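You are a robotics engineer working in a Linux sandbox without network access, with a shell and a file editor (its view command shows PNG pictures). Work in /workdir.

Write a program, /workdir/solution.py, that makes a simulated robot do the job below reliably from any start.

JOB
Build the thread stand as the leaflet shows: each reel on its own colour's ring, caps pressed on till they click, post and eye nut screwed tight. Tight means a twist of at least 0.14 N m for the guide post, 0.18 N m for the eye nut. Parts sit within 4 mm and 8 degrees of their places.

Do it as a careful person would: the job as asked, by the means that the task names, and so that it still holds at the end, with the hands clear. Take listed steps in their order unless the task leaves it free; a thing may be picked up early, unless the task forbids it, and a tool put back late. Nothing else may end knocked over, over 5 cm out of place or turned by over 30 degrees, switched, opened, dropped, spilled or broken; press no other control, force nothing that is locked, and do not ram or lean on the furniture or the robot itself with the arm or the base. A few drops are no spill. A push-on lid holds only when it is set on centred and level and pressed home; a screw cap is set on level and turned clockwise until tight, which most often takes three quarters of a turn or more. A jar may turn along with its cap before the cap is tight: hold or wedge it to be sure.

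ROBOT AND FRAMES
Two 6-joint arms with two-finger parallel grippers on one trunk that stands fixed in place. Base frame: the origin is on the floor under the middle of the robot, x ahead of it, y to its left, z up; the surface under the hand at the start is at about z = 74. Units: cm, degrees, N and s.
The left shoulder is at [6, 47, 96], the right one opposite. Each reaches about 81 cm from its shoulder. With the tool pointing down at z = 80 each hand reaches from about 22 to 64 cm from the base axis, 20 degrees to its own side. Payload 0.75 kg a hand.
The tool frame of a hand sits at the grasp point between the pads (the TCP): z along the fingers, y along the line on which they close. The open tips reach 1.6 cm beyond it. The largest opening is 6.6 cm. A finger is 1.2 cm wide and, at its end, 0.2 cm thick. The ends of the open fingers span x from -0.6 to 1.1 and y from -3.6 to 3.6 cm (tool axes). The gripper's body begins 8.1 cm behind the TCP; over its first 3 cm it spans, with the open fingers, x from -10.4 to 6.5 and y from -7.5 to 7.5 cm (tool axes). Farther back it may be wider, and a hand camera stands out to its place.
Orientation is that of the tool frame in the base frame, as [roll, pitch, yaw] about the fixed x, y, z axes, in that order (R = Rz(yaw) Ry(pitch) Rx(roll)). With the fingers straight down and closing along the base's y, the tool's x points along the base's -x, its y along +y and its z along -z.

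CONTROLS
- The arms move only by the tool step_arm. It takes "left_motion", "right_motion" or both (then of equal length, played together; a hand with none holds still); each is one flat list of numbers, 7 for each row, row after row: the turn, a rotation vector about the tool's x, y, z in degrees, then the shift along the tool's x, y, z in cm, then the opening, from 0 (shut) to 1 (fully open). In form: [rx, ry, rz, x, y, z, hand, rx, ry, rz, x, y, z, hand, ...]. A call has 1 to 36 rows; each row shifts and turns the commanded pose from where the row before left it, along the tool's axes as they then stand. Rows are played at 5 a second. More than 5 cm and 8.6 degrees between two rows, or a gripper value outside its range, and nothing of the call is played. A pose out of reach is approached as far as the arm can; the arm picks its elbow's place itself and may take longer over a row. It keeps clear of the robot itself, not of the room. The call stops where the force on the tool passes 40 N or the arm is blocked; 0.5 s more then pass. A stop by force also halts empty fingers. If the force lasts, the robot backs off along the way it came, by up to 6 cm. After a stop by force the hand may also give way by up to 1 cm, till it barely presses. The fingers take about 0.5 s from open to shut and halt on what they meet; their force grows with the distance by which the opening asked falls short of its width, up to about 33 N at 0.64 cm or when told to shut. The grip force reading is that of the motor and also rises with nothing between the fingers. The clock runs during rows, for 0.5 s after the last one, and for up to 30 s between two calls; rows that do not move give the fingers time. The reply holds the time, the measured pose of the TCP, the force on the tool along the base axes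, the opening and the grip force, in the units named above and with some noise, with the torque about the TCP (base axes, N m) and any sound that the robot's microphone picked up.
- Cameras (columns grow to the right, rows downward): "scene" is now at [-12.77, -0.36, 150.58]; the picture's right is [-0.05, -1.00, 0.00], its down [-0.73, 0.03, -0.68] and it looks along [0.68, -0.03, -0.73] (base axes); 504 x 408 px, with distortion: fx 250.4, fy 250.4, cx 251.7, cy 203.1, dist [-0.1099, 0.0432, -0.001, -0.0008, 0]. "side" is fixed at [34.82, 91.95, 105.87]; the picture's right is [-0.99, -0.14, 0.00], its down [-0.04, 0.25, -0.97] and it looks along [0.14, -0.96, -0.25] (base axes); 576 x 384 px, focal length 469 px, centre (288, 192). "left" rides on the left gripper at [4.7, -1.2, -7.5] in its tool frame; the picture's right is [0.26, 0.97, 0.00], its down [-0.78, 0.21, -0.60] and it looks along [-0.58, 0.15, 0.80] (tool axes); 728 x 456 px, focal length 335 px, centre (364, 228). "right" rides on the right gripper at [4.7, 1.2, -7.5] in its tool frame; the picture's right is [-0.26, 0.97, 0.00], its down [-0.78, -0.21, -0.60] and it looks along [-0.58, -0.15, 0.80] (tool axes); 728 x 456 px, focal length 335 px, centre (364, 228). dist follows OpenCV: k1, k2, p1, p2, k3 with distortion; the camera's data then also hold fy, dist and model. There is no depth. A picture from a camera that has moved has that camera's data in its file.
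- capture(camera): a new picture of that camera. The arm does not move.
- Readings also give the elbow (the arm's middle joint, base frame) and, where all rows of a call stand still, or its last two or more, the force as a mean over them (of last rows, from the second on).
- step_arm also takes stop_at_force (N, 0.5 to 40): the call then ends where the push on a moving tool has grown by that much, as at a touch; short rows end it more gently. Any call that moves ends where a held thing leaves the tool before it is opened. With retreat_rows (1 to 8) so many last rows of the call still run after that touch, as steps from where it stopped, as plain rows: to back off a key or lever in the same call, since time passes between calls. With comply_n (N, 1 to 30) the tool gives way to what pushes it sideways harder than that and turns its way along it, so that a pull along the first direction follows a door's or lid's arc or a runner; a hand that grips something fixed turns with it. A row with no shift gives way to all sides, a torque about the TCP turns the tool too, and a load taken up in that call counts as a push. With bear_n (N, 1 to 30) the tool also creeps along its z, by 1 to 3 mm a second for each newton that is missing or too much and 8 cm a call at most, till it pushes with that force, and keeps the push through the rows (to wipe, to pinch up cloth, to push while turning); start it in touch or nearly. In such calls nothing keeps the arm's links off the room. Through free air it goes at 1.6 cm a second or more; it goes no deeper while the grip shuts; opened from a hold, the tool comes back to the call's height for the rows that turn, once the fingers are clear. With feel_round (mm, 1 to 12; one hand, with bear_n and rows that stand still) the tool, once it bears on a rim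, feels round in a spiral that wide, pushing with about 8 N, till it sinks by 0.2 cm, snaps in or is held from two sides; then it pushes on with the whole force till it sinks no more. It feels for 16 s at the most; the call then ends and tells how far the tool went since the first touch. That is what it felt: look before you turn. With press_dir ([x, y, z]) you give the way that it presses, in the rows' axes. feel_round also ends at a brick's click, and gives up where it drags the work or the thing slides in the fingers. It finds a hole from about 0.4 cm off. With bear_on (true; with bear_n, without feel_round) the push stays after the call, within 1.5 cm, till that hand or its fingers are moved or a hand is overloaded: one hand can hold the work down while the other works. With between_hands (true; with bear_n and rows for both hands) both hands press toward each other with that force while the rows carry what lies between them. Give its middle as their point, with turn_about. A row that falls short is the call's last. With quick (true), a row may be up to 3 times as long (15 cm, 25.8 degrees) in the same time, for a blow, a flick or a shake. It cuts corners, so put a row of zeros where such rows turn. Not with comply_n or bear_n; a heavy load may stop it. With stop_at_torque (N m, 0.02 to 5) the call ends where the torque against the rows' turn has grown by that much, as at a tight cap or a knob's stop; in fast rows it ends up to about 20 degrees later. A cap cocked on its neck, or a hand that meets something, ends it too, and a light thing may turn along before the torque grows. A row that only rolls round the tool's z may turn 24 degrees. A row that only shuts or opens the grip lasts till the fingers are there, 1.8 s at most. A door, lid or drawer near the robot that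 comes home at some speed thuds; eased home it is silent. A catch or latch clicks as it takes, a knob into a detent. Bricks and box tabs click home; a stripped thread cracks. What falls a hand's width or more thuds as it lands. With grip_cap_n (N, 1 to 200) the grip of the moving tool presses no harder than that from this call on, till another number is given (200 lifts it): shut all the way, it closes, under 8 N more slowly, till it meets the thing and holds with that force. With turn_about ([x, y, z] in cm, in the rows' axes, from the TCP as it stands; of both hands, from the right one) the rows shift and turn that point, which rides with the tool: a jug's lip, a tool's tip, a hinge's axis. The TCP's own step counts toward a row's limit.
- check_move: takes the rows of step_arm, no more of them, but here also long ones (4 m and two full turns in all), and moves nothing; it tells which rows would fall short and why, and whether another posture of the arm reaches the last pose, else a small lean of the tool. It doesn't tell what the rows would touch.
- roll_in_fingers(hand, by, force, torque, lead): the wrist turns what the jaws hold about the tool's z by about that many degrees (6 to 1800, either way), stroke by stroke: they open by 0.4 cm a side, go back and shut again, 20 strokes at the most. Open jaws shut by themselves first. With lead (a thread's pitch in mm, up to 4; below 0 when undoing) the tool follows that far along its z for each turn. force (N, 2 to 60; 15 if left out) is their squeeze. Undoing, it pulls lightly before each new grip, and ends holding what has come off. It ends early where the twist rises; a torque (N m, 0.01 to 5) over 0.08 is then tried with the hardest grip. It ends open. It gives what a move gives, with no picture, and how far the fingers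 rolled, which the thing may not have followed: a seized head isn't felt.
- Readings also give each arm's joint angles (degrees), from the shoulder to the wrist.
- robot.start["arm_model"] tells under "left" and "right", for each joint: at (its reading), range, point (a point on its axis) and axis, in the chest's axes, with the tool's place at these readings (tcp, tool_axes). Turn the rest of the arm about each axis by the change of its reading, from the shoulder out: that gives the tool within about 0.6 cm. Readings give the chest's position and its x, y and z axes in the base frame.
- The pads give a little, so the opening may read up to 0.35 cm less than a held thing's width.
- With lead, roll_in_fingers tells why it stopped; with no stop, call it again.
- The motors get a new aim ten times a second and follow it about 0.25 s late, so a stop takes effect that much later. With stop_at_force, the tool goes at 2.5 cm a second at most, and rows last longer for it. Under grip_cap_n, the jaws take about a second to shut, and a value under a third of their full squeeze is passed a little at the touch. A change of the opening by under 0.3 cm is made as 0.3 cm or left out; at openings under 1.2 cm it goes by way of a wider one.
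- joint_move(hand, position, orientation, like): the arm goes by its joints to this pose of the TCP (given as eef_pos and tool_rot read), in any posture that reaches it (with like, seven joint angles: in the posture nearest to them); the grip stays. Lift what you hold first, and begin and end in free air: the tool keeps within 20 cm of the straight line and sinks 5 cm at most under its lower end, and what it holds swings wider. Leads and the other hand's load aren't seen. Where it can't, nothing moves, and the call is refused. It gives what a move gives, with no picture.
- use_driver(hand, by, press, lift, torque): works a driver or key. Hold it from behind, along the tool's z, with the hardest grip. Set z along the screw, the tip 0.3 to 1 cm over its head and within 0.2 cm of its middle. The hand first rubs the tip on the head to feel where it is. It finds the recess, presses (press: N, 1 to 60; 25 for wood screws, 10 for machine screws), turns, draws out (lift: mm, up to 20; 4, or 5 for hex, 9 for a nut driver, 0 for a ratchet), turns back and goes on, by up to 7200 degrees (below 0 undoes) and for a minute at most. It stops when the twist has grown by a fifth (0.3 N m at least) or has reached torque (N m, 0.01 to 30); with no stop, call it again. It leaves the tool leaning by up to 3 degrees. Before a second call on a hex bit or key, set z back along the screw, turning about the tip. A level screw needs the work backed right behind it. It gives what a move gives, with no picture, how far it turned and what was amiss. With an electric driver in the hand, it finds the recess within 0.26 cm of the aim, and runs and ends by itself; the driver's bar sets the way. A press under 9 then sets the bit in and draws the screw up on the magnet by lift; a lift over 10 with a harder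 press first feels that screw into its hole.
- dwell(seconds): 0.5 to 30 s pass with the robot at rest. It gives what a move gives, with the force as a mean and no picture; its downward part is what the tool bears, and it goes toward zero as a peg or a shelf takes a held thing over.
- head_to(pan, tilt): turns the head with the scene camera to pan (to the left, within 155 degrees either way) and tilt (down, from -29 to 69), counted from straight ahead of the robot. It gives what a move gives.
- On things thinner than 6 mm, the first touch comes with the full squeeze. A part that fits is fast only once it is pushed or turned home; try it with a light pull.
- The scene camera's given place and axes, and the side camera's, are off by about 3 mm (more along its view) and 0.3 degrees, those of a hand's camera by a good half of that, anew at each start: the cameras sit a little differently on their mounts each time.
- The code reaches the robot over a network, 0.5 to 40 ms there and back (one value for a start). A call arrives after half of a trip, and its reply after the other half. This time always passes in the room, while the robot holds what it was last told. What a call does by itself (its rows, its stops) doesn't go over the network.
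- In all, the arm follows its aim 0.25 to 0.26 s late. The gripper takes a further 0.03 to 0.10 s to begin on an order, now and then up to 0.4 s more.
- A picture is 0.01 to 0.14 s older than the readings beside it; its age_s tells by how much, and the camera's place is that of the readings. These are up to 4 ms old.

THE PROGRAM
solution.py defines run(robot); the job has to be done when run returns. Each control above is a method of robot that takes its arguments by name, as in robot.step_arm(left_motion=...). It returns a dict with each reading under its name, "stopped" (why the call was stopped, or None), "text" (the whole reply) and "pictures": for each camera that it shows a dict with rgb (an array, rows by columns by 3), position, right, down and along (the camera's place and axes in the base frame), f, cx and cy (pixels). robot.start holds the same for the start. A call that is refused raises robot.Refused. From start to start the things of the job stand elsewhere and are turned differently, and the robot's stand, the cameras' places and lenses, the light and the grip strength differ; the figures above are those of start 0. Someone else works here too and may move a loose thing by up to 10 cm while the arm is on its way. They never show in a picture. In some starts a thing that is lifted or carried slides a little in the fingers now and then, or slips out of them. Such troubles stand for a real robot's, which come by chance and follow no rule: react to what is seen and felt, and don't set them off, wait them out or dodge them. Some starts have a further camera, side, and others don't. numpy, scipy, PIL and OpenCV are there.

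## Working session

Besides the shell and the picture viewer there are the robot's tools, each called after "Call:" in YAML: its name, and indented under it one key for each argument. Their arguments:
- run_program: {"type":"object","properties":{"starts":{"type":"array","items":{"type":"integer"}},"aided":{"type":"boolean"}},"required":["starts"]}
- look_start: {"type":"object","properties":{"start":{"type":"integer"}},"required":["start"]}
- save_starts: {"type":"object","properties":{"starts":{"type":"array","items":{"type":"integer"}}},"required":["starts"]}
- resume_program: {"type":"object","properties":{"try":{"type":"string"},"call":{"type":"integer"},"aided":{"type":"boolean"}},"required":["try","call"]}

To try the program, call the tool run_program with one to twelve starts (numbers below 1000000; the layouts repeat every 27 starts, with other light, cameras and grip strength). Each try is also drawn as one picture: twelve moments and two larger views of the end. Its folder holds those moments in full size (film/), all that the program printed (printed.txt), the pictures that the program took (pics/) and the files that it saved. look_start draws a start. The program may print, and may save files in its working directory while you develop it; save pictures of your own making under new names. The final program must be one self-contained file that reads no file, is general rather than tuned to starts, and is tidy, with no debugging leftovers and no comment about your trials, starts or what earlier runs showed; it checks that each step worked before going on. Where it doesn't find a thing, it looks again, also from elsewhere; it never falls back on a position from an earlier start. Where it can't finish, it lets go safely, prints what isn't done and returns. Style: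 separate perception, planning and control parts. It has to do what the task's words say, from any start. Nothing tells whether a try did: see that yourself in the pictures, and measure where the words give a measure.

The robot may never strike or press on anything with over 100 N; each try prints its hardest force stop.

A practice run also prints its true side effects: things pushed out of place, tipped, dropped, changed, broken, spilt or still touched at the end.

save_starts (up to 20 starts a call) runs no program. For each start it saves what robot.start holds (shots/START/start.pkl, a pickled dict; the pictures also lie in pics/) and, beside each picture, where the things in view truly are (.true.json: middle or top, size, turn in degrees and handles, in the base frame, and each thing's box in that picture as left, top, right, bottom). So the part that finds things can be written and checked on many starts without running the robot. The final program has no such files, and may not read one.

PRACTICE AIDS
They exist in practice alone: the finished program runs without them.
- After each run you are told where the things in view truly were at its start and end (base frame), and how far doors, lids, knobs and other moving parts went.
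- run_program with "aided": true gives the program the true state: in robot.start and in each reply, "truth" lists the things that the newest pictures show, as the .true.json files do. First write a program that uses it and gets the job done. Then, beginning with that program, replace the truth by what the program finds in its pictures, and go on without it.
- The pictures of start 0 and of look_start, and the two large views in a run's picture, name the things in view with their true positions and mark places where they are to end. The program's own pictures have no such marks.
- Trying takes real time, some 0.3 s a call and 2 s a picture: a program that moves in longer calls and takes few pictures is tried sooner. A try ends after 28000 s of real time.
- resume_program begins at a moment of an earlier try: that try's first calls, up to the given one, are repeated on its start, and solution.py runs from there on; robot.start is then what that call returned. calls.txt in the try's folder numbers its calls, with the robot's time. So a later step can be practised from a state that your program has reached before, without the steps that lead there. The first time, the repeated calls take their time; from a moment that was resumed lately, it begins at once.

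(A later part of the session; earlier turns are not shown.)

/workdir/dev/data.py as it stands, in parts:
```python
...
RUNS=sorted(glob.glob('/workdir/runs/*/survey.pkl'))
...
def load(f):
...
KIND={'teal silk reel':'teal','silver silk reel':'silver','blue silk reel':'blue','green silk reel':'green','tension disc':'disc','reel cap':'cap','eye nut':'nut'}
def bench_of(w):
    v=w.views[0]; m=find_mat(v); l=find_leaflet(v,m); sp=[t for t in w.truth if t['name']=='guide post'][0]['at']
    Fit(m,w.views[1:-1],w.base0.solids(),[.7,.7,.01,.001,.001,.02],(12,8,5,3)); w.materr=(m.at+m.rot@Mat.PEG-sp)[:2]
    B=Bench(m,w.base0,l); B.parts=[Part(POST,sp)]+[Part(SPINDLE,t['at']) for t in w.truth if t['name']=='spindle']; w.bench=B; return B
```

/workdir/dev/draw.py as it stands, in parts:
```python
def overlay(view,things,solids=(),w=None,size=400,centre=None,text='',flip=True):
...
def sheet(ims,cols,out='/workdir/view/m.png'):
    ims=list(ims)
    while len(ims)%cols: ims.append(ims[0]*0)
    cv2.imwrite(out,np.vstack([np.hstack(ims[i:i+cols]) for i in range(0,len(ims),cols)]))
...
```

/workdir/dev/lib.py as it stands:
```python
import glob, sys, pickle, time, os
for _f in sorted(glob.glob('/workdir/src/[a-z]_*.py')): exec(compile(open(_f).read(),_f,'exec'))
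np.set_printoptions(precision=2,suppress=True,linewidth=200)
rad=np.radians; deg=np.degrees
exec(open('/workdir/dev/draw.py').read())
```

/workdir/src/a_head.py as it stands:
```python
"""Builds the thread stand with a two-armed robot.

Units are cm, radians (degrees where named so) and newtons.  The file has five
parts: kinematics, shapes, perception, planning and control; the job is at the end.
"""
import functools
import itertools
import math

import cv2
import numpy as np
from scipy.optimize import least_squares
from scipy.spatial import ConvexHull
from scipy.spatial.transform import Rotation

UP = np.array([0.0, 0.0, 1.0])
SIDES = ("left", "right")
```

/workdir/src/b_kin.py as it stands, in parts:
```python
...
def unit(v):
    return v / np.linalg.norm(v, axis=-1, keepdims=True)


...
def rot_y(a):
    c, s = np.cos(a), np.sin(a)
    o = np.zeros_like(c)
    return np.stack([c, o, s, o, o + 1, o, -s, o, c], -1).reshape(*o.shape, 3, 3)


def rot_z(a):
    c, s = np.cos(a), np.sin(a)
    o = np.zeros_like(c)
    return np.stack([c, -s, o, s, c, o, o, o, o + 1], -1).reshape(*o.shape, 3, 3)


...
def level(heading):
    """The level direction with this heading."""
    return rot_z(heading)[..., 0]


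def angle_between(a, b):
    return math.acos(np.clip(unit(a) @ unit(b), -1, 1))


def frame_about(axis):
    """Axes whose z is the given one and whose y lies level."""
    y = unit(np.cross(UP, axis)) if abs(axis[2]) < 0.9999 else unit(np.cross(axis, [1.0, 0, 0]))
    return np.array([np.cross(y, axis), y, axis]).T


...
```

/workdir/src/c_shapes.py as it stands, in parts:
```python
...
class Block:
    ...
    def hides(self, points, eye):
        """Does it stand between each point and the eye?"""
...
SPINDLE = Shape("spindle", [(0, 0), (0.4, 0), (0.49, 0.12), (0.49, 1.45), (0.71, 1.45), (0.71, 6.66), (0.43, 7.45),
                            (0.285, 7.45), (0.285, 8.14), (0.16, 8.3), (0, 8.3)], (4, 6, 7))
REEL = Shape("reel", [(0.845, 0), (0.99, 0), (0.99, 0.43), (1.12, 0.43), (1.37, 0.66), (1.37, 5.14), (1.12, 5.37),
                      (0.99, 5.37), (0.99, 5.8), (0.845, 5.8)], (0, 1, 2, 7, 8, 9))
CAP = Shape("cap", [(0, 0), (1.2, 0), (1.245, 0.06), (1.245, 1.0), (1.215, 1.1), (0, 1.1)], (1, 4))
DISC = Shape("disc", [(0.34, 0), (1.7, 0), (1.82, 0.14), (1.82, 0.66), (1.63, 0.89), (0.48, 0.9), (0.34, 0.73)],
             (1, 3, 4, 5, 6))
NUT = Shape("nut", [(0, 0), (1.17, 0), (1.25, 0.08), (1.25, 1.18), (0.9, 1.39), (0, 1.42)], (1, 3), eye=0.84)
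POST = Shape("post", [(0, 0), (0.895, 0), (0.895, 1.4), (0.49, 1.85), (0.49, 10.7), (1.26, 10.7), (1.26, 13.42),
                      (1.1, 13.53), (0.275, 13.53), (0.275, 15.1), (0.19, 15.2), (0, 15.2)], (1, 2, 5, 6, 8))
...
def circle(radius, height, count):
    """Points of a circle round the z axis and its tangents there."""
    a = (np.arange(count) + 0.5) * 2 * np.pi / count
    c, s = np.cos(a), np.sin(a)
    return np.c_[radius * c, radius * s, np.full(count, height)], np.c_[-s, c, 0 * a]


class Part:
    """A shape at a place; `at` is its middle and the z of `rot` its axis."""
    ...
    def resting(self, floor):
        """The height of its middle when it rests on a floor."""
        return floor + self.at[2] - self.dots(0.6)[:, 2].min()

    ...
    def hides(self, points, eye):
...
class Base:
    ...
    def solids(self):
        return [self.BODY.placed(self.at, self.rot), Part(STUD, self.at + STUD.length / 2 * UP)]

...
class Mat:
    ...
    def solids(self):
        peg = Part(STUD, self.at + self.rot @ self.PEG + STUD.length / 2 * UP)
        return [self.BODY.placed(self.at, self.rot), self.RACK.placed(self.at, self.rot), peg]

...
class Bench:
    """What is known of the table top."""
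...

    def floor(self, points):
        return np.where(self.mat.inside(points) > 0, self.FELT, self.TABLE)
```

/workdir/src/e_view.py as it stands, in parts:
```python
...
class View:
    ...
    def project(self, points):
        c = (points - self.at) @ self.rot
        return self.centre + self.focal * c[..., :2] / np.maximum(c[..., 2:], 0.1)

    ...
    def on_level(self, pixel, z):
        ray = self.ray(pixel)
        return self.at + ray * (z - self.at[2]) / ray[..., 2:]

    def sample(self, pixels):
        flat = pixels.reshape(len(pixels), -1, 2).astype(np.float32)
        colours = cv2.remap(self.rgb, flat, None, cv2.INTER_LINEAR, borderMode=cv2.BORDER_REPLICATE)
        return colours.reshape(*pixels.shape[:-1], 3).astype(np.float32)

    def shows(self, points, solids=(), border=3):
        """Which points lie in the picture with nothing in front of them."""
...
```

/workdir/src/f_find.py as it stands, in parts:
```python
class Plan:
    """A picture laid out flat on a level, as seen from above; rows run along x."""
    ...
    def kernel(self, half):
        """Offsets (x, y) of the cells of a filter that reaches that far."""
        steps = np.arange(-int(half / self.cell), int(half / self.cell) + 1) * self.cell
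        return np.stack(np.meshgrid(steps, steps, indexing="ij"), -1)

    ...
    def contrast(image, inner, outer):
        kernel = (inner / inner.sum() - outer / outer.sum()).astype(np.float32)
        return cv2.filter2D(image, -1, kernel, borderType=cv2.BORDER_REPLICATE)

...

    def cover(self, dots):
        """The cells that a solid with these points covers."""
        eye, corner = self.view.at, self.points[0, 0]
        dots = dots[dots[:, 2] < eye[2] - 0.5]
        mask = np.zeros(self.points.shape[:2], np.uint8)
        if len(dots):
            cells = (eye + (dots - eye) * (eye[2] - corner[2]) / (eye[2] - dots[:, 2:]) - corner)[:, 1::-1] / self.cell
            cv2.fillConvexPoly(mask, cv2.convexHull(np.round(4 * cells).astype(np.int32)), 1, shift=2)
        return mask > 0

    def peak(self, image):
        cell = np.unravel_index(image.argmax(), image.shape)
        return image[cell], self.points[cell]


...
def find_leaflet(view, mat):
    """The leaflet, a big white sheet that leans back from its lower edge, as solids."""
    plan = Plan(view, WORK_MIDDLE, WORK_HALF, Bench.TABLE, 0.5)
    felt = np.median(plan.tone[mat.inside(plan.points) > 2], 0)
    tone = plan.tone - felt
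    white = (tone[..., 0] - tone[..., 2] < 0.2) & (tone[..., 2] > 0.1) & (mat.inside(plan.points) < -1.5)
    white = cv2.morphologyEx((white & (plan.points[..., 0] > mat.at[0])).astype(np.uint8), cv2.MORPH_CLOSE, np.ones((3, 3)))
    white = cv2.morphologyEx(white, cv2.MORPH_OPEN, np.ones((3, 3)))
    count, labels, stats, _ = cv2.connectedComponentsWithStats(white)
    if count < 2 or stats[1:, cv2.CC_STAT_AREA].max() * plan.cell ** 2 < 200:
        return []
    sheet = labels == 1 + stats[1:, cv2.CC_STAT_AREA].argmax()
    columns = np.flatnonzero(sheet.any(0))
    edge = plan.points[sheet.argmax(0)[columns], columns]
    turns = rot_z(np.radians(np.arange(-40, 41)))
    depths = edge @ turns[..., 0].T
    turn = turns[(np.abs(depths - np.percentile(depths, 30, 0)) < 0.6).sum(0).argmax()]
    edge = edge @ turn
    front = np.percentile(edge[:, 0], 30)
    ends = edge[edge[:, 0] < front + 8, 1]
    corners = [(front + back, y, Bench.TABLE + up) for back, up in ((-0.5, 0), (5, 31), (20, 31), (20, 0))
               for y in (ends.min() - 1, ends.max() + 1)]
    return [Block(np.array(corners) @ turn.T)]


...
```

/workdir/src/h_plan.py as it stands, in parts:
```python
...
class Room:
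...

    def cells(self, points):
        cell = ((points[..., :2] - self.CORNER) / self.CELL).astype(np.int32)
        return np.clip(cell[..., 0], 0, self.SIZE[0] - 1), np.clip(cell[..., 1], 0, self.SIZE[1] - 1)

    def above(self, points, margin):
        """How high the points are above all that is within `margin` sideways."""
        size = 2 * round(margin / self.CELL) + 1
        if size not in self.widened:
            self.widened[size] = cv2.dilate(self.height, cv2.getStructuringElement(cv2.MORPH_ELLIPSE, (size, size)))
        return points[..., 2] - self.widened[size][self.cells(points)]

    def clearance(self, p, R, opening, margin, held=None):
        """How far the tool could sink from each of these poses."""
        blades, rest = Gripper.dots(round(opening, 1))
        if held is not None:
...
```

View /workdir/view/m.png

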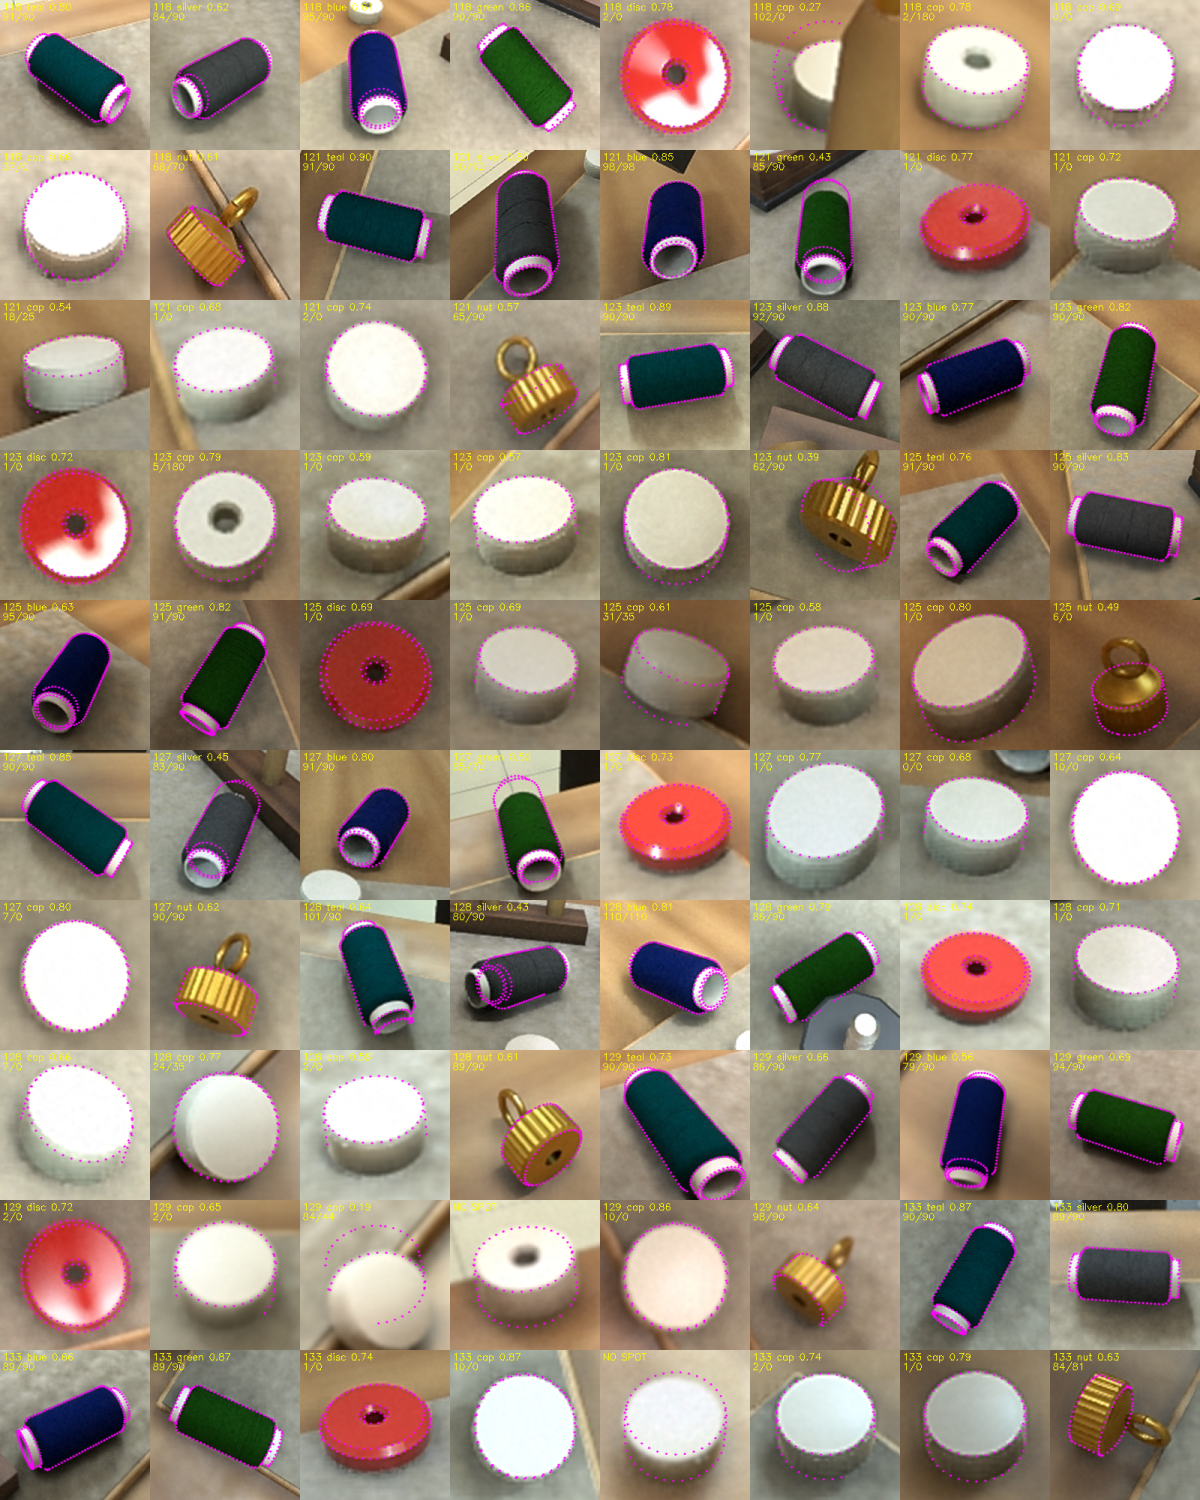

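```bash
cd /workdir; python - <<'EOF'
import re
s=open('src/f_find.py').read()
old=s[s.index("    def cover(self, dots):"):s.index("    def peak(self, image):")]
new='''    def cells(self, points):
        """Row and column, not rounded, in which the picture shows each point."""
        eye, corner = self.view.at, self.points[0, 0]
        return (eye + (points - eye) * (eye[2] - corner[2]) / (eye[2] - points[:, 2:]) - corner)[:, :2] / self.cell

    def cover(self, dots):
        """The cells that a solid with these points covers."""
        dots = dots[dots[:, 2] < self.view.at[2] - 0.5]
        mask = np.zeros(self.points.shape[:2], np.uint8)
        if len(dots):
            cv2.fillConvexPoly(mask, cv2.convexHull(np.round(4 * self.cells(dots)[:, ::-1]).astype(np.int32)), 1, shift=2)
        return mask > 0

'''
s=s.replace(old,new)
open('src/f_find.py','w').write(s)
s=open('src/c_shapes.py').read()
s=s.replace('''    def floor(self, points):''','''    def screens(self, *without):
        """What may hide a part.  The mat is left out, as parts may seem to lie a little in it."""
        return [solid for solid in self.solids(*without) if isinstance(solid, Part) or solid.corners[:, 2].max() > self.FELT + 1]

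    def floor(self, points):''')
open('src/c_shapes.py','w').write(s)
s=open('src/a_head.py').read()
s=s.replace("import numpy as np\n","import numpy as np\nfrom numpy.lib.stride_tricks import sliding_window_view\n")
open('src/a_head.py','w').write(s)
EOF
cat > src/g_loose.py <<'EOF'


# Each kind of part: its shape, its tone against the felt (brightness, red over green and
# blue over green, all as logarithms), and how much that varies.
KINDS = {
    "spindle": (SPINDLE, (-0.1, 0.17, -0.3), (0.45, 0.08, 0.14)),
    "green": (REEL, (-1.6, -0.9, -1.1), (0.7, 0.4, 0.45)),
    "blue": (REEL, (-1.6, -0.55, 1.0), (0.7, 0.35, 0.4)),
    "silver": (REEL, (-0.95, -0.1, 0.12), (0.36, 0.1, 0.1)),
    "teal": (REEL, (-1.6, -1.6, 0.18), (0.7, 0.7, 0.25)),
    "cap": (CAP, (0.45, -0.03, 0.07), (0.2, 0.07, 0.09)),
    "post": (POST, (-0.6, -0.15, 0.25), (0.7, 0.12, 0.14)),
    "disc": (DISC, (-0.55, 0.9, 0.0), (0.5, 0.35, 0.25)),
    "nut": (NUT, (-0.8, 0.27, -0.75), (0.6, 0.14, 0.27)),
}
WOOD_TONE = np.array([-0.22, 0.18, -0.22])
TONE_AXES = np.array([[1 / 3, 1, 0], [1 / 3, -1, -1], [1 / 3, 0, 1]])

# The tilts of its axis, in degrees, at which a shape rests on a flat floor and against an edge.
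TILTS = {SPINDLE: ((0, 90), (80, 100)), REEL: ((0, 90), (70,)), CAP: ((0, 90), (20, 38)),
         POST: ((0, 88), (80, 96)), DISC: ((0,), (15, 30)), NUT: ((0, 90, 114), (25, 70))}


def likely_axes(shape, on_edge):
    """The ways in which a loose part may lie."""
    flat, leaning = TILTS[shape]
    step = min(20, 60 / shape.length)
    axes = [UP]
    for tilt in flat[1:] + leaning * on_edge:
        turn = 180 if tilt == 90 and shape in (REEL, CAP) else 360
        axes += list((rot_z(np.radians(np.arange(0, turn, step))) @ rot_y(np.radians(tilt)))[..., 2])
    return axes


class Search(Plan):
    """Looks for loose parts in a region of a picture."""

    def __init__(self, view, bench, screens, centre, half, cell):
        super().__init__(view, centre, half, Bench.FELT + 1, cell)
        self.bench, self.screens = bench, screens
        self.colours = np.exp(self.tone)
        pixels = view.project(self.points)
        self.seen = np.all((pixels > 2) & (pixels < np.array(view.rgb.shape[1::-1]) - 3), -1)
        for solid in view.own + screens:
            self.seen &= ~self.cover(solid.dots(1.0) if isinstance(solid, Part) or solid in view.own else solid.corners)
        tone = self.tone @ TONE_AXES
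        ground = tone - WOOD_TONE * (bench.mat.inside(view.on_level(pixels, Bench.FELT)) < 0)[..., None]
        felt = np.median(ground[self.seen], 0) if self.seen.any() else np.zeros(3)
        light = np.clip(128 + 100 * (ground[..., 0] - felt[0]) * self.seen, 0, 255).astype(np.uint8)
        light = (cv2.medianBlur(light, 2 * int(4 / cell) + 1) - 128.0) / 100
        felt = felt + light[..., None] * [1, 0, 0]
        self.tone = tone - felt
        self.headroom = np.log(263) - felt[..., 0]
        self.ground = np.abs((ground - felt) / [0.3, 0.1, 0.12]).max(-1) < 1

    @functools.lru_cache(16)
    def paint(self, kind):
        """How well each cell has the kind's colour, from 0 to 1."""
        _, tone, spread = KINDS[kind]
        off = (self.tone - tone) / spread
        if kind == "cap":
            off[..., 0] = np.minimum(self.tone[..., 0] / np.clip(self.headroom / 0.8, 0.3, 1) - tone[0], 0) / spread[0]
        return (np.exp(-0.5 * np.square(np.square(off).sum(-1) / 2.2)) * self.seen).astype(np.float32)

    @functools.cached_property
    def edges(self):
        """For each of eight directions, where an edge runs that way."""
        colours = cv2.GaussianBlur(self.colours, (0, 0), 0.7)
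        down, right = np.gradient(colours / (6 + 0.03 * colours.mean(2, keepdims=True)) ** 0, axis=(0, 1))
        maps = []
        for c, s, _ in level(np.arange(8) * np.pi / 8):
            sharp = np.linalg.norm(c * right - s * down, axis=2) - 1.5 * np.linalg.norm(c * down + s * right, axis=2)
            sharp = np.maximum(sharp, 0) / (4 + 0.02 * colours.mean(2))
            maps.append(np.where(self.seen, cv2.dilate(sharp / (sharp + 1), np.ones((3, 3))), 0.3))
        return np.array(maps, np.float32)

    def spots(self, kind, most=6):
        """Places with the kind's colour and bare ground round them, the likeliest first."""
        shape = KINDS[kind][0]
        r = np.linalg.norm(self.kernel(4.5), axis=-1)
        paint = self.paint(kind)
        score = self.contrast(paint, r < 0.85 * shape.radius, (r > 3.3) & (r < 4.5))
        bare = cv2.blur((self.ground | ~self.seen).astype(np.float32), r.shape)
        score *= np.clip(bare / 0.6, 0, 1) ** 2
        spots = []
        while len(spots) < most and score.max() > 0.12:
            value, at = self.peak(score)
            apart = np.linalg.norm(self.points - at, axis=-1)
            blob = paint * (apart < max(shape.radius, shape.length / 2) + 0.6)
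            spots.append((value, np.tensordot(blob, self.points, 2) / blob.sum()))
            score[apart < max(2.2 * shape.radius, shape.length / 2)] = 0
        return spots

    def guesses(self, kind, near, reach):
        """Slide the part, lying in each likely way, to where its lines and its colour
        agree best with the picture, at most `reach` from a place.  The best come first."""
        shape, n = KINDS[kind][0], int(reach / self.cell)
        layers = np.pad(np.vstack([self.edges, [self.paint(kind)]]), ((0, 0), (n, n), (n, n)))
        windows = sliding_window_view(layers, (2 * n + 1,) * 2, (1, 2))
        on_edge = abs(self.bench.mat.inside(near)) < reach + max(shape.radius, shape.length / 2)
        found = []
        for axis in likely_axes(shape, int(on_edge)):
            part = Part(shape, near, axis, kind)
            part.at[2] = part.resting(Bench.FELT - 0.4 if on_edge else self.bench.floor(near))
            points, tangents = part.lines(self.view.at, 0.3)
            ahead = self.cells(points + 0.01 * tangents) - self.cells(points)
            ways = np.round(np.arctan2(ahead[:, 1], ahead[:, 0]) * 8 / np.pi).astype(int) % 8
            lines, skin = (np.clip(np.round(self.cells(p)).astype(int), 0, np.array(self.seen.shape) - 1).T
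                           for p in (points, part.dots(0.8)))
            score = windows[(ways, *lines)].mean(0) * (0.3 + np.minimum(windows[(8, *skin)].mean(0), 0.6))
            shift = np.subtract(np.unravel_index(score.argmax(), score.shape), n) * self.cell
            ray = part.at + np.r_[shift, 0] - self.view.at
            if on_edge:
                floor = Bench.TABLE if self.bench.mat.inside(self.view.at + ray) < -0.5 else Bench.FELT
                ray *= (part.resting(floor) - self.view.at[2]) / ray[2]
            part.at = self.view.at + ray
            found.append((score.max(), part))
        return [part for _, part in sorted(found, key=lambda entry: -entry[0])]

    def match(self, part):
        """How well a part's outline agrees with the patch of its colour, from 0 to 1."""
        paint = self.paint(part.kind)
        inside = self.cover(part.dots(0.4)) & self.seen
        near = cv2.dilate(inside.astype(np.uint8), np.ones((int(2.0 / self.cell),) * 2)) > 0
        total = paint[inside].sum()
        return min(1, total / (0.3 * inside.sum() + 1)) * (0.4 + 0.6 * total / (paint[near].sum() + 1))


def hollow(cap, views):
    """How much darker the middle of a cap's face is than the rest of it, for the face
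    that the views show best, and whether that is the cap's top."""
    view = max(views, key=lambda v: abs(unit(v.at - cap.at) @ cap.axis))
    top = (view.at - cap.at) @ cap.axis > 0
    height = CAP.length / 2 * (1 if top else -1)
    middle, rim = (view.sample(view.project(cap.at + circle(r, height, 16)[0] @ cap.rot.T)).mean(1) for r in (0.17, 0.75))
    return 1 - np.percentile(middle, 30) / np.median(rim), top


def identify(kind, searches, near, reach):
    """The part that best explains what the pictures show near a place, and how well, from 0 to 1."""
    views, screens = [s.view for s in searches], searches[0].screens
    best = (0, None)
    for search in searches:
        for part in search.guesses(kind, near, reach)[:4]:
            Fit(part, [search.view], screens, [0.3, 0.3, 0.2, 0.15, 0.15, 0.15], (5, 3))
            fit = Fit(part, views, screens, [0.5, 0.5, 0.5, 0.2, 0.2, 0.2], (10, 6, 4, 3, 2))
            score = fit.support * np.mean([s.match(part) for s in searches]) * min(1, fit.count / 40)
            best = max(best, (score, part), key=lambda entry: entry[0])
    if kind == "cap" and best[1]:
        darker, top = hollow(best[1], views)
        if top == (darker > 0.1):
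            best = (best[0], Part(CAP, best[1].at, -best[1].axis, kind))
    return best
EOF
cat > dev/t6.py <<'EOF'
exec(open('/workdir/dev/data.py').read())
ims=[]; np.random.seed(0); N=0; NV=int(sys.argv[2]); SC=[]
for f in [RUNS[int(i)] for i in sys.argv[1].split(',')]:
    w=load(f); B=bench_of(w)
    for t in w.truth:
        k=KIND.get(t['name'])
        if not k: continue
        vs=[v for v in w.views if v.tag in('look','sweep') and v.shows(t['at'][None],B.screens(),border=40)[0]]
        if not vs: print(w.name,k,'no view'); continue
        vs=sorted(vs,key=lambda v:angle_between(t['at']-v.at,v.rot[:,2])*10+np.linalg.norm(v.at-t['at'])); vs=[v for v in vs if v.side==vs[0].side][:NV]; v=vs[0]
        t0=time.time(); near=t['at']+np.r_[np.random.uniform(-1,1,2),0]; S=[Search(v,B,B.screens(),near[:2],(8,8),0.1) for v in vs]
        sc,p=identify(k,S,near,1.8); tilt=deg(math.acos(p.axis[2])); e=p.at-t['at']; te=abs(tilt-t['tilt'])
        if p.shape is REEL: te=min(te,abs(180-tilt-t['tilt']))
        N+=1; SC.append(sc)
        if sc<0.45 or np.abs(e).max()>0.45 or te>7:
            print(w.name,k,'%.2f'%sc,e,'tilt %.0f/%.0f'%(tilt,t['tilt']),'rest %.2f'%(p.at[2]-p.resting(B.floor(p.at))),'%.1fs'%(time.time()-t0))
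            for v in vs: ims.append(overlay(v,[p],B.screens(),size=160,text='%s %s %.2f\n%.0f/%.0f'%(w.name,k,sc,tilt,t['tilt'])))
print(N,np.percentile(SC,[0,5,25,50]))
sheet(ims,8)
EOF
python dev/t6.py 0,1,2,3,4,5,6,7,8,9,10,11 2
```

```text
1 cap 0.84 [-0.1  -0.01 -0.23] tilt 10/0 rest -0.38 0.5s
16 green 0.85 [-0.6  -0.41 -0.12] tilt 90/90 rest -0.06 0.6s
16 cap 0.88 [-0.31  0.    0.13] tilt 8/0 rest 0.02 0.6s
16 cap 0.65 [-0.55 -0.12 -0.11] tilt 0/0 rest -0.06 0.5s
16 cap 0.85 [-0.79 -0.11 -0.26] tilt 1/0 rest -0.24 0.2s
16 nut 0.69 [-0.7  -0.11 -0.08] tilt 92/90 rest 0.01 0.6s
113 cap 0.87 [ 0.07 -0.06 -0.07] tilt 8/0 rest -0.18 0.2s
118 cap 0.80 [ 0.47  0.03 -0.18] tilt 4/0 rest -0.22 0.5s
125 teal 0.35 [-0.03  0.09 -0.01] tilt 90/90 rest 0.03 0.8s
125 nut 0.60 [-0.05 -0.02  0.03] tilt 9/0 rest -0.08 0.6s
127 cap 0.76 [ 0.02 -0.01  0.04] tilt 9/0 rest -0.09 0.6s
129 cap 0.34 [ 0.14 -0.    0.  ] tilt 3/0 rest -0.01 0.6sTraceback (most recent call last):
  File "/workdir/dev/t6.py", line 12, in <module>
    sc,p=identify(k,S,near,1.8); tilt=deg(math.acos(p.axis[2])); e=p.at-t['at']; te=abs(tilt-t['tilt'])
                                                    ^^^^^^
AttributeError: 'NoneType' object has no attribute 'axis'
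```

```bash
cd /workdir; sed -i 's/        sc,p=identify(k,S,near,1.8); /        sc,p=identify(k,S,near,1.8); p=p or Part(KINDS[k][0],t["at"]); /' dev/t6.py; python dev/t6.py 0,10,11 2; cp view/m.png view/m1.png; python dev/t6.py 0,1,2,3,4,5,6,7,8,9,10,11 1 | cut -c1-60
```

```text
1 cap 0.84 [-0.1  -0.01 -0.23] tilt 10/0 rest -0.38 0.6s
129 cap 0.34 [ 0.13 -0.   -0.  ] tilt 3/0 rest -0.01 0.6s
129 cap 0.00 [0. 0. 0.] tilt 0/180 rest 0.05 0.5s
129 cap 0.83 [-0.12 -0.07 -0.02] tilt 8/0 rest -0.13 0.6s
129 nut 0.59 [ 0.01 -0.26 -0.18] tilt 101/90 rest -0.02 0.5s
133 cap 0.32 [0.01 0.12 0.11] tilt 1/0 rest 0.14 0.5s
133 nut 0.65 [-0.34 -0.25 -0.77] tilt 81/81 rest -0.70 0.6s
30 [0.   0.33 0.66 0.73]
16 green 0.90 [-0.62 -0.41 -0.16] tilt 90/90 rest -0.12 0.2s
16 cap 0.72 [-0.8  -0.   -0.34] tilt 1/0 rest -0.31 0.2s
16 cap 0.85 [-0.79 -0.11 -0.26] tilt 1/0 rest -0.24 0.2s
16 nut 0.68 [-0.7  -0.12 -0.05] tilt 92/90 rest 0.04 0.2s
113 cap 0.87 [ 0.07 -0.06 -0.07] tilt 8/0 rest -0.18 0.2s
118 cap 0.34 [ 0.33 -0.01 -0.09] tilt 3/0 rest -0.10 0.2s
118 cap 0.67 [-0.32  0.03 -0.15] tilt 8/0 rest -0.27 0.2s
118 nut 0.63 [-0.42  0.05 -0.74] tilt 69/70 rest -0.71 0.2s
121 nut 0.45 [-0.45 -1.45  0.45] tilt 27/90 rest -0.15 0.2s
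125 cap 0.59 [ 0.16 -0.46  0.31] tilt 30/35 rest 0.43 0.2s
127 nut 0.63 [-0.1   0.   -0.58] tilt 90/90 rest -0.50 0.2s
128 green 0.78 [-0.31  0.03 -0.54] tilt 84/90 rest -0.69 0.2
128 cap 0.60 [ 0.23  0.16 -0.31] tilt 8/0 rest -0.42 0.2s
128 cap 0.82 [-0.1  -0.3   0.63] tilt 21/35 rest 0.89 0.2s
129 silver 0.65 [-0.1  -0.08 -0.52] tilt 84/90 rest -0.68 0.
129 cap 0.69 [0.53 0.4  0.78] tilt 41/44 rest 0.79 0.2s
129 cap 0.00 [0. 0. 0.] tilt 0/180 rest 0.05 0.2s
129 cap 0.88 [-0.11 -0.06  0.12] tilt 11/0 rest -0.04 0.2s
129 nut 0.61 [-0.1   0.01 -0.69] tilt 98/90 rest -0.54 0.2s
133 cap 0.88 [-0.13  0.   -0.11] tilt 10/0 rest -0.27 0.2s
133 nut 0.63 [-0.26 -0.2  -0.69] tilt 83/81 rest -0.59 0.2s
120 [0.   0.59 0.7  0.78]
```

```bash
cd /workdir; cat > dev/t7.py <<'EOF'
exec(open('/workdir/dev/data.py').read())
ims=[]
for f in RUNS:
    w=load(f); B=bench_of(w); v=w.views[0]; P=Plan(v,(65,0),(25,45),74,0.25); im=np.clip(np.exp(P.tone)-8,0,255).astype(np.uint8)[...,::-1].copy()
    for l in B.leaflet:
        c=l.corners[l.corners[:,2]<75]; cv2.polylines(im,[cv2.convexHull(np.round((c[:,1::-1]-P.points[0,0,1::-1])/0.25).astype(np.int32))],True,(255,0,255))
    im=im[::-1,::-1].copy(); cv2.putText(im,w.name,(3,13),0,0.5,(0,255,255)); ims.append(im)
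sheet(ims,4)
EOF
python dev/t7.py
```

```text
(no output)
```

View /workdir/view/m.png

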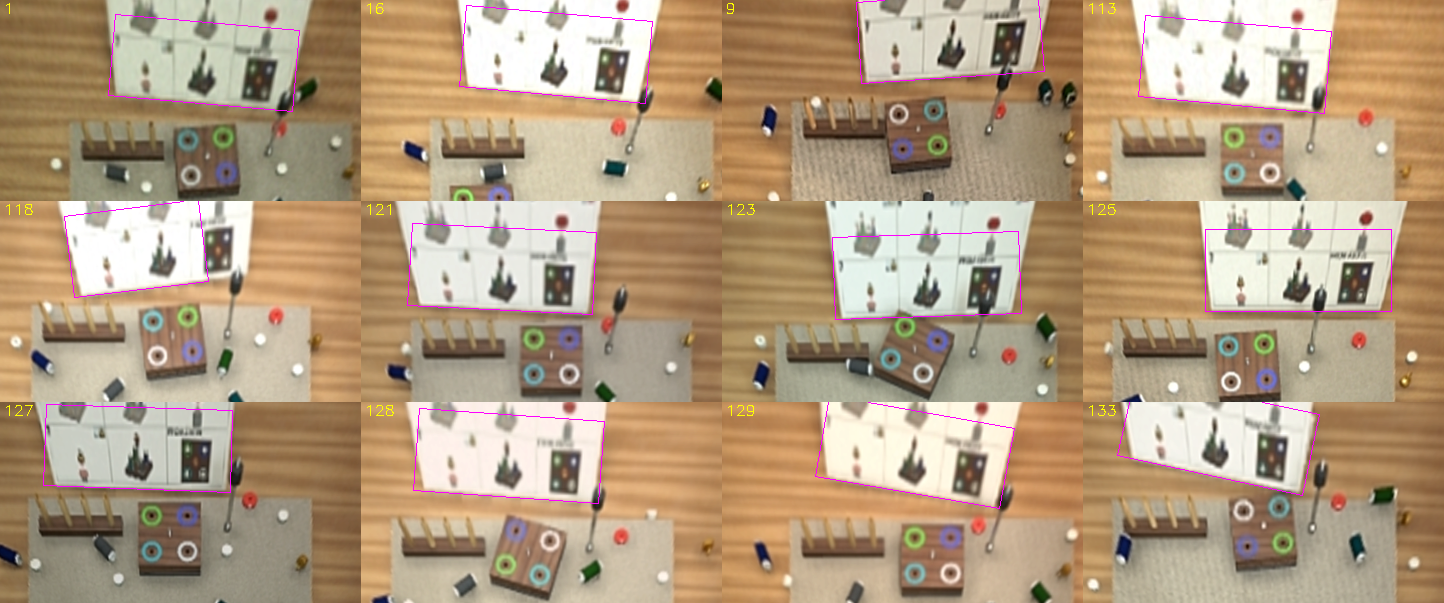

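```bash
cd /workdir; python - <<'EOF'
s=open('src/f_find.py').read()
old=s[s.index("    count, labels, stats, _ = cv2.connected"):s.index("    columns = np.flatnonzero")]
new='''    _, labels, stats, _ = cv2.connectedComponentsWithStats(white)
    sheet = (white > 0) & (stats[labels, cv2.CC_STAT_AREA] * plan.cell ** 2 > 40)
    if sheet.sum() * plan.cell ** 2 < 200:
        return []
'''
s=s.replace(old,new)
open('src/f_find.py','w').write(s)
s=open('src/g_loose.py').read()
old=s[s.index("        for solid in view.own + screens:"):s.index("        felt = felt + light")]
new='''        self.clear = self.seen.copy()
        for solid in view.own + screens:
            covered = self.seen & self.cover(solid.dots(1.0) if isinstance(solid, Part) or solid in view.own else solid.corners)
            self.clear &= ~covered
            self.seen[covered] = ~solid.hides(self.points[covered], view.at)
        tone = self.tone @ TONE_AXES
        ground = tone - WOOD_TONE * (bench.mat.inside(view.on_level(pixels, Bench.FELT)) < 0)[..., None]
        felt = np.median(ground[self.clear], 0) if self.clear.any() else np.zeros(3)
        light = np.clip(128 + 100 * (ground[..., 0] - felt[0]) * self.clear, 0, 255).astype(np.uint8)
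        light = (cv2.medianBlur(light, 2 * int(4 / cell) + 1) - 128.0) / 100
'''
s=s.replace(old,new)
s=s.replace("        paint = self.paint(kind)\n        score = self.contrast","        paint = self.paint(kind) * self.clear\n        score = self.contrast")
s=s.replace("(self.ground | ~self.seen)","(self.ground | ~self.clear)")
s=s.replace("np.gradient(colours / (6 + 0.03 * colours.mean(2, keepdims=True)) ** 0, axis=(0, 1))","np.gradient(colours, axis=(0, 1))")
s=s.replace("        paint = self.paint(part.kind)\n        inside = self.cover(part.dots(0.4)) & self.seen\n        near = cv2.dilate(inside.astype(np.uint8), np.ones((int(2.0 / self.cell),) * 2)) > 0\n        total = paint[inside].sum()\n        return min(1, total / (0.3 * inside.sum() + 1)) * (0.4 + 0.6 * total / (paint[near].sum() + 1))",
"        paint = self.paint(part.kind)\n        inside = self.cover(part.dots(0.4)) & self.seen\n        near = cv2.dilate(inside.astype(np.uint8), np.ones((int(2.0 / self.cell),) * 2)) > 0\n        total, stray = paint[inside].sum(), paint[near & ~inside & self.clear].sum()\n        return min(1, total / (0.3 * inside.sum() + 1)) * (0.4 + 0.6 * total / (total + stray + 1))")
s=s.replace('''def identify(kind''','''def settle(part, bench):
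    """Set a part's tilt right where it can only be resting on a flat floor."""
    tilts = np.radians([0, 180] + [90] * (part.shape in (REEL, CAP)))
    off = np.abs(tilts - angle_between(part.axis, UP))
    if off.min() < 0.23 and abs(bench.mat.inside(part.at)) > np.ptp(part.dots(1.0)[:, :2], axis=0).max() / 2:
        part.rot = frame_about((rot_z(math.atan2(*part.axis[1::-1])) @ rot_y(tilts[off.argmin()]))[:, 2])


def identify(kind''')
s=s.replace('''    if kind == "cap" and best[1]:
''','''    if best[1]:
        settle(best[1], searches[0].bench)
    if kind == "cap" and best[1]:
''')
open('src/g_loose.py','w').write(s)
EOF
python dev/t6.py 0,1,2,3,4,5,6,7,8,9,10,11 2 | cut -c1-70
```

```text
16 green 0.85 [-0.6  -0.41 -0.12] tilt 90/90 rest -0.06 0.7s
16 cap 0.68 [-0.55 -0.12 -0.11] tilt 0/0 rest -0.06 0.6s
16 cap 0.85 [-0.79 -0.11 -0.26] tilt 0/0 rest -0.21 0.2s
16 nut 0.69 [-0.7  -0.11 -0.08] tilt 92/90 rest 0.01 0.6s
118 cap 0.80 [ 0.47  0.03 -0.18] tilt 0/0 rest -0.13 0.5s
129 cap 0.83 [-0.11 -0.07 -0.02] tilt 8/0 rest -0.13 0.6s
129 nut 0.58 [ 0.02 -0.26 -0.18] tilt 101/90 rest -0.01 0.6s
133 nut 0.65 [-0.33 -0.25 -0.76] tilt 81/81 rest -0.69 0.6s
120 [0.55 0.58 0.69 0.77]
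```

```bash
cd /workdir; cat > dev/t8.py <<'EOF'
exec(open('/workdir/dev/data.py').read())
F=[]; miss=0; tot=0
for f in [RUNS[int(i)] for i in sys.argv[1].split(',')]:
    w=load(f); B=bench_of(w)
    for v in [v for v in w.views if v.tag in('look','sweep')][::2]:
        c=v.on_level(v.centre,75); S=Search(v,B,B.screens(),c[:2],(16,16),0.25)
        for k in KINDS:
            for val,at in S.spots(k,3):
                if val<0.25: continue
                d=[(np.linalg.norm((t['at']-at)[:2]),t['name']) for t in w.truth if t['name']!='thread stand base']
                if any(x<2.5 and KIND.get(n)==k for x,n in d): continue
                sc,p=identify(k,[Search(v,B,B.screens(),at[:2],(9,9),0.1)],at,1.5)
                if p: F.append((sc,val,k,w.name,min(d)[1] if min(d)[0]<4 else '-',v,p))
F.sort(key=lambda x:-x[0]); print(len(F)); import collections; print(collections.Counter(x[2] for x in F))
sheet([overlay(x[5],[x[6]],size=160,text='%s %s %.2f %.2f\n%s'%(x[3],x[2],x[0],x[1],x[4])) for x in F[:24]],8)
EOF
time python dev/t8.py 0,2,3,4,6,9,10,11
```

```text
385
Counter({'spindle': 184, 'cap': 105, 'silver': 44, 'post': 42, 'nut': 6, 'blue': 2, 'disc': 1, 'teal': 1})
real	2m27.953s
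user	2m28.071s
sys	0m0.212s
```

View /workdir/view/m.png

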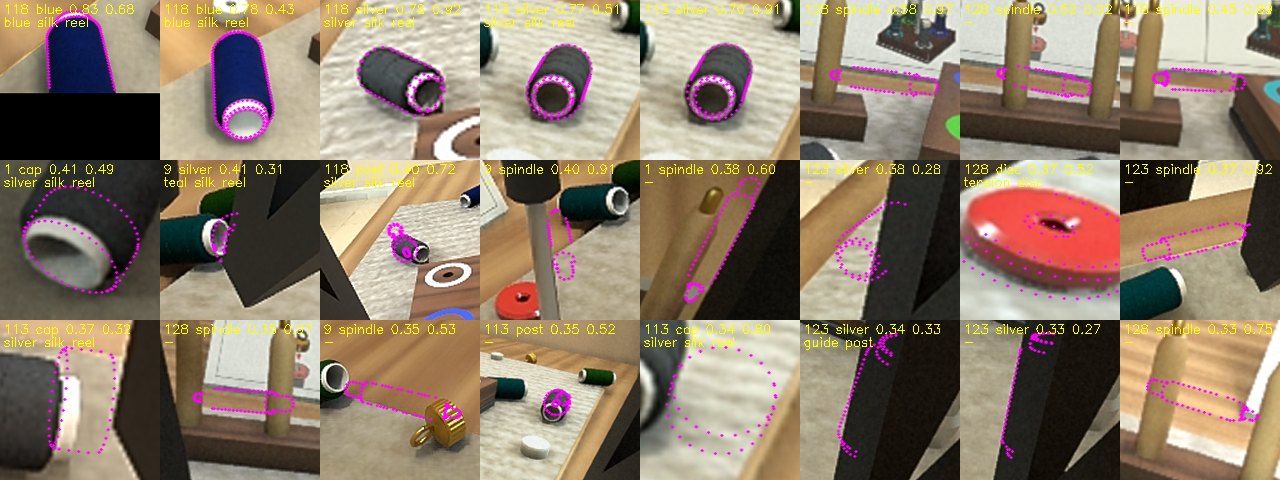

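```bash
cd /workdir; for r in 007_start27 008_start0 008_start54 008_start81; do echo == $r; cut -c1-210 runs/$r/printed.txt | head -42; done
```

```text
== 007_start27
pick at [-0.05  0.18  0.07] width 2.44 29.1
   #13 step_arm None ["right hand out of reach, approached as far as the arm can: row 3 (row 3: the arm can't take that pose from this posture; short by 1.0 cm and 7.0 degrees)"]
   #14 step_arm None ["right hand out of reach, approached as far as the arm can: row 1 (row 1: the arm can't take that pose from this posture; short by 0.7 cm and 6.0 degrees)"]
put at [ 0.13  0.03 -0.11] [1.2 0.9 1.2]
[('reel cap', [46.6, 24.1, 75.7], 33.0, 0), ('reel cap', [38.1, 41.8, 74.6], -128.0, 0), ('reel cap', [57.9, -26.7, 75.7], 164.0, 0), ('reel cap', [37.9, -26.0, 76.3], 109.0, 88)]
[('reel cap', [46.6, 24.1, 75.7], 33.0, 0), ('reel cap', [38.1, 41.8, 74.6], -128.0, 0), ('reel cap', [57.9, -26.7, 75.7], 164.0, 0), ('reel cap', [37.9, -26.0, 76.3], 109.0, 88)]
pick at [-0.01 -0.02  0.06] width 2.76 29.4
put at [-0.01 -0.09 -0.05] [-7.6 -6.2  3.9]
[('teal silk reel', [36.0, -20.3, 78.0], 23.0, 180), ('silver silk reel', [55.5, 31.4, 76.5], -2.0, 90), ('blue silk reel', [38.4, 36.9, 76.5], 69.0, 90), ('green silk reel', [31.0, -12.7, 76.5], -3.0, 90), ('r
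== 008_start0
pick at [-0.   -0.    0.02] width 1.29 32.7
[0.   0.02 0.11]
  shove 2 [51.63 -1.52 82.01] [ 3.  -2.   2.7]
  shove 4 [51.51 -1.61 81.94] [ 3.4 -3.7  5.2]
  shove 8 [51.29 -1.32 81.26] [ 0.5 -0.6  4.5]
   #21 step_arm stopped in row 3 (left hand): it sank and bears again, or is held from two sides; the commanded pose is now the measured one ['the left tool went since the first touch: [0.2, -0.23, -0.58]', 'st
  feel 5.7 [ 0.21 -0.24 -0.67] [-1.55  2.   10.51] 1.27
[-0.21  0.15 -1.6 ]
pick at [-0.    0.05  0.08] width 1.29 32.7
[-0.02 -0.09  0.16]
  shove 2 [43.32 -1.51 82.15] [-1.1  0.6  4.2]
  shove 4 [43.31 -1.49 82.15] [-1.6  3.5  6.4]
  shove 8 [43.31 -1.41 82.14] [-1.1  1.  10.8]
   #39 step_arm None ['the left tool went since the first touch: [0.32, -0.15, -0.43]']
  feel 16.7 [ 0.32 -0.14 -0.4 ] [-0.41 -0.17  9.88] 1.27
[ 0.19  0.01 -0.52]
pick at [-0.03 -0.08 -0.05] width 1.29 32.8
[-0.03  0.02  0.1 ]
  shove 2 [51.33  7.   81.98] [ 0.7 -1.7  2.5]
  shove 4 [51.32  7.01 81.96] [-1.6  1.3  5.4]
  shove 8 [51.3   7.03 81.95] [ 3.9 -3.6  8.7]
   #60 step_arm None ['the left tool went since the first touch: [-0.18, -0.12, -0.31]']
  feel 16.7 [-0.18 -0.11 -0.27] [ 0.53 -0.52  9.87] 1.27
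[-0.38  0.01 -0.41]
pick at [0.04 0.01 0.04] width 1.29 33.4
[ 0.02 -0.09  0.16]
  shove 2 [43.29  6.65 81.98] [1.  0.4 3.2]
  shove 4 [43.23  6.86 81.72] [ 0.1 -0.1  3.4]
  shove 8 [43.02  7.04 81.33] [ 1.2 -1.1  3.6]
   #83 step_arm None ['the left tool went since the first touch: [-0.04, -0.03, -0.67]']
  feel 17.2 [-0.05  0.01 -0.85] [ 1.28 -1.37  9.67] 1.27
[-0.52  0.54 -1.77]
[('spindle', [43.1, 6.9, 81.0], -113.0, 0), ('spindle', [50.5, 7.0, 82.5], -120.0, 0), ('spindle', [45.2, -3.4, 79.0], -135.0, 90), ('spindle', [51.5, -1.5, 81.0], -119.0, 0)]
pick at [0.04 0.08 0.02] width 2.44 33.2
[0.   0.03 0.13]
  shove 2 [43.17  6.93 85.88] [1.3 0.  2.8]
  shove 4 [42.92  7.02 85.54] [ 0.7 -0.6  2.1]
  shove 8 [42.75  7.21 85.19] [ 0.5 -1.2  5.6]
  shove 12 [42.77  7.28 85.16] [ 1.5 -3.6  8.5]
   #107 step_arm None ['heard: snap']
  shove 16 [42.58  7.4  84.98] [ 2.3 -2.5 12.8]
  shove 20 [42.51  7.54 84.95] [ 2.4 -2.2 16.3]
== 008_start54
pick at [-0.05  0.01 -0.11] width 1.29 33.1
[ 0.11 -0.03  0.14]
   #18 step_arm None ['the left tool went since the first touch: [-0.03, -0.11, -0.15]']
  feel 19.0 [ 0.36 -0.64 -0.39] [ 0.52 -0.51  8.73] 1.27
[ 0.47 -0.66 -0.26]
pick at [0.03 0.08 0.05] width 1.28 32.7
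[-0.01  0.06  0.18]
   #37 step_arm stopped in row 3 (left hand): it sank and bears again, or is held from two sides; the commanded pose is now the measured one ['the left tool went since the first touch: [-0.21, 0.15, -0.79]', 's
  feel 17.0 [ 0.12 -0.42 -1.83] [-0.93  2.37  8.97] 1.28
[ 0.11 -0.36 -1.65]
pick at [-0.04 -0.14  0.12] width 1.29 32.9
[0.04 0.03 0.3 ]
   #58 step_arm None ['the left tool went since the first touch: [0.22, -0.15, -0.25]']
  feel 19.0 [ 0.56 -0.59 -2.15] [-0.65  0.45  9.06] 1.28
[ 0.6  -0.56 -1.85]
pick at [ 0.05  0.01 -0.09] width 1.29 33.4
[ 0.05 -0.01  0.11]
   #76 step_arm stopped in row 3 (left hand): it sank and bears again, or is held from two sides; the commanded pose is now the measured one ['the left tool went since the first touch: [-0.4, 0.21, -1.69]', 'st
  feel 10.3 [-0.03 -0.19 -1.94] [ 0.05 -1.25  8.43] 1.27
[ 0.02 -0.2  -1.83]
[('spindle', [43.5, 6.3, 81.0], -124.0, 0), ('spindle', [51.8, 6.5, 81.0], -117.0, 0), ('spindle', [43.7, -2.1, 81.0], -118.0, 0), ('spindle', [51.8, -6.5, 75.8], -100.0, 90)]
pick at [-0.13 -0.1  -0.11] width 2.44 33.0
[ 0.02 -0.05  0.14]
   #98 step_arm None ['the left tool went since the first touch: [0.5, -0.06, -0.14]']
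  feel 18.3 [ 0.71 -0.43 -1.06] [ 0.73 -0.44  9.57] 2.44
[ 0.73 -0.48 -0.93]
   #101 step_arm None ['heard: snap']
[('reel cap', [43.4, 6.3, 84.9], 2.0, 1), ('reel cap', [38.1, 41.8, 74.6], -128.0, 0), ('reel cap', [57.9, -26.7, 75.7], 164.0, 0), ('reel cap', [46.2, -25.9, 75.7], 78.0, 0)]
pick at [-0.04 -0.04 -0.02] width 2.37 33.5
[-0.14  0.05  0.09]
   #119 step_arm None ['the left tool went since the first touch: [-0.11, 0.1, -0.03]']
  feel 17.6 [ 0.22 -0.13 -0.01] [-0.35  0.35  9.51] 2.36
[ 0.08 -0.08  0.08]
[('reel cap', [43.4, 6.3, 84.9], 2.0, 1), ('reel cap', [43.4, 8.6, 78.9], -106.0, 0), ('reel cap', [57.9, -26.7, 75.7], 164.0, 0), ('reel cap', [46.2, -25.9, 75.7], 78.0, 0)]
== 008_start81
pick at [-0.03  0.09 -0.03] width 2.7 33.1
put at [ 0.08  0.12 -0.02] [-4.1 -2.   2.7]
pick at [-0.02  0.01 -0.03] width 2.4 33.1
put at [ 0.09  0.14 -0.1 ] [ 9.9  4.6 -2.5]
[('eye nut', [42.1, -23.9, 76.7], 8.0, 0)]
pick at [-0.04 -0.06  0.07] width 0.72 32.9
drag [ 1.86  1.17 -0.02] [ 9.9 -4.4 -4. ] 0.72
drag [ 1.81  1.31 -0.04] [-6.  17.2  4.5] 0.72
[('thread stand base', [40.3, -5.7, 77.2], -90.0, 0)]
pick at [-0.23  0.14  0.14] width 2.46 32.9
   #67 step_arm None ['the right tool went since the first touch: [0.02, 0.01, -0.21]']
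  feel 17.5 [ 0.33  0.25 -0.57] [ 0.88 -0.64  9.04] 2.43
[ 0.29  0.19 -0.2 ]
[('guide post', [40.7, -5.5, 87.0], -94.0, 1)] 69
   #70 roll_in_fingers the grip shut on nothing ['fingers rolled: 8.0', 'strokes: 1', 'stopped: the grip shut on nothing']
131.6 [ 0.33  0.17 -0.22] 0.0 [('guide post', [49.8, -2.6, 78.1], -53.0, 108)] [('thread stand base', [40.3, -5.7, 77.2], -90.0, 0)]
76
pick at [ 0.22 -0.04  0.17] width 3.45 32.7
  feel 12.6 [-0.01  0.82 -7.37] [3.43 2.56 3.28] 3.45
[ 0.25  0.66 -6.78]
[('tension disc', [49.6, -0.3, 75.5], -133.0, 180)] 101
pick at [-0.01 -0.07 -0.07] width 2.43 32.8
   #119 step_arm None ['the right tool went since the first touch: [-0.61, 0.74, -0.37]']
  feel 18.3 [-0.47  1.36 -7.33] [-2.33 -2.72  3.42] 2.43
[-0.53  1.28 -7.05]
[('eye nut', [49.3, -1.5, 80.2], 9.0, 13)] 121
   #122 roll_in_fingers the grip shut on nothing ['fingers rolled: 140.0', 'strokes: 2', 'stopped: the grip shut on nothing']
232.1 [-0.41  2.31 -7.9 ] 0.3 [('eye nut', [49.6, 0.5, 77.7], -90.0, 8)] [('thread stand base', [40.0, -5.8, 77.2], -89.0, 0)]
```

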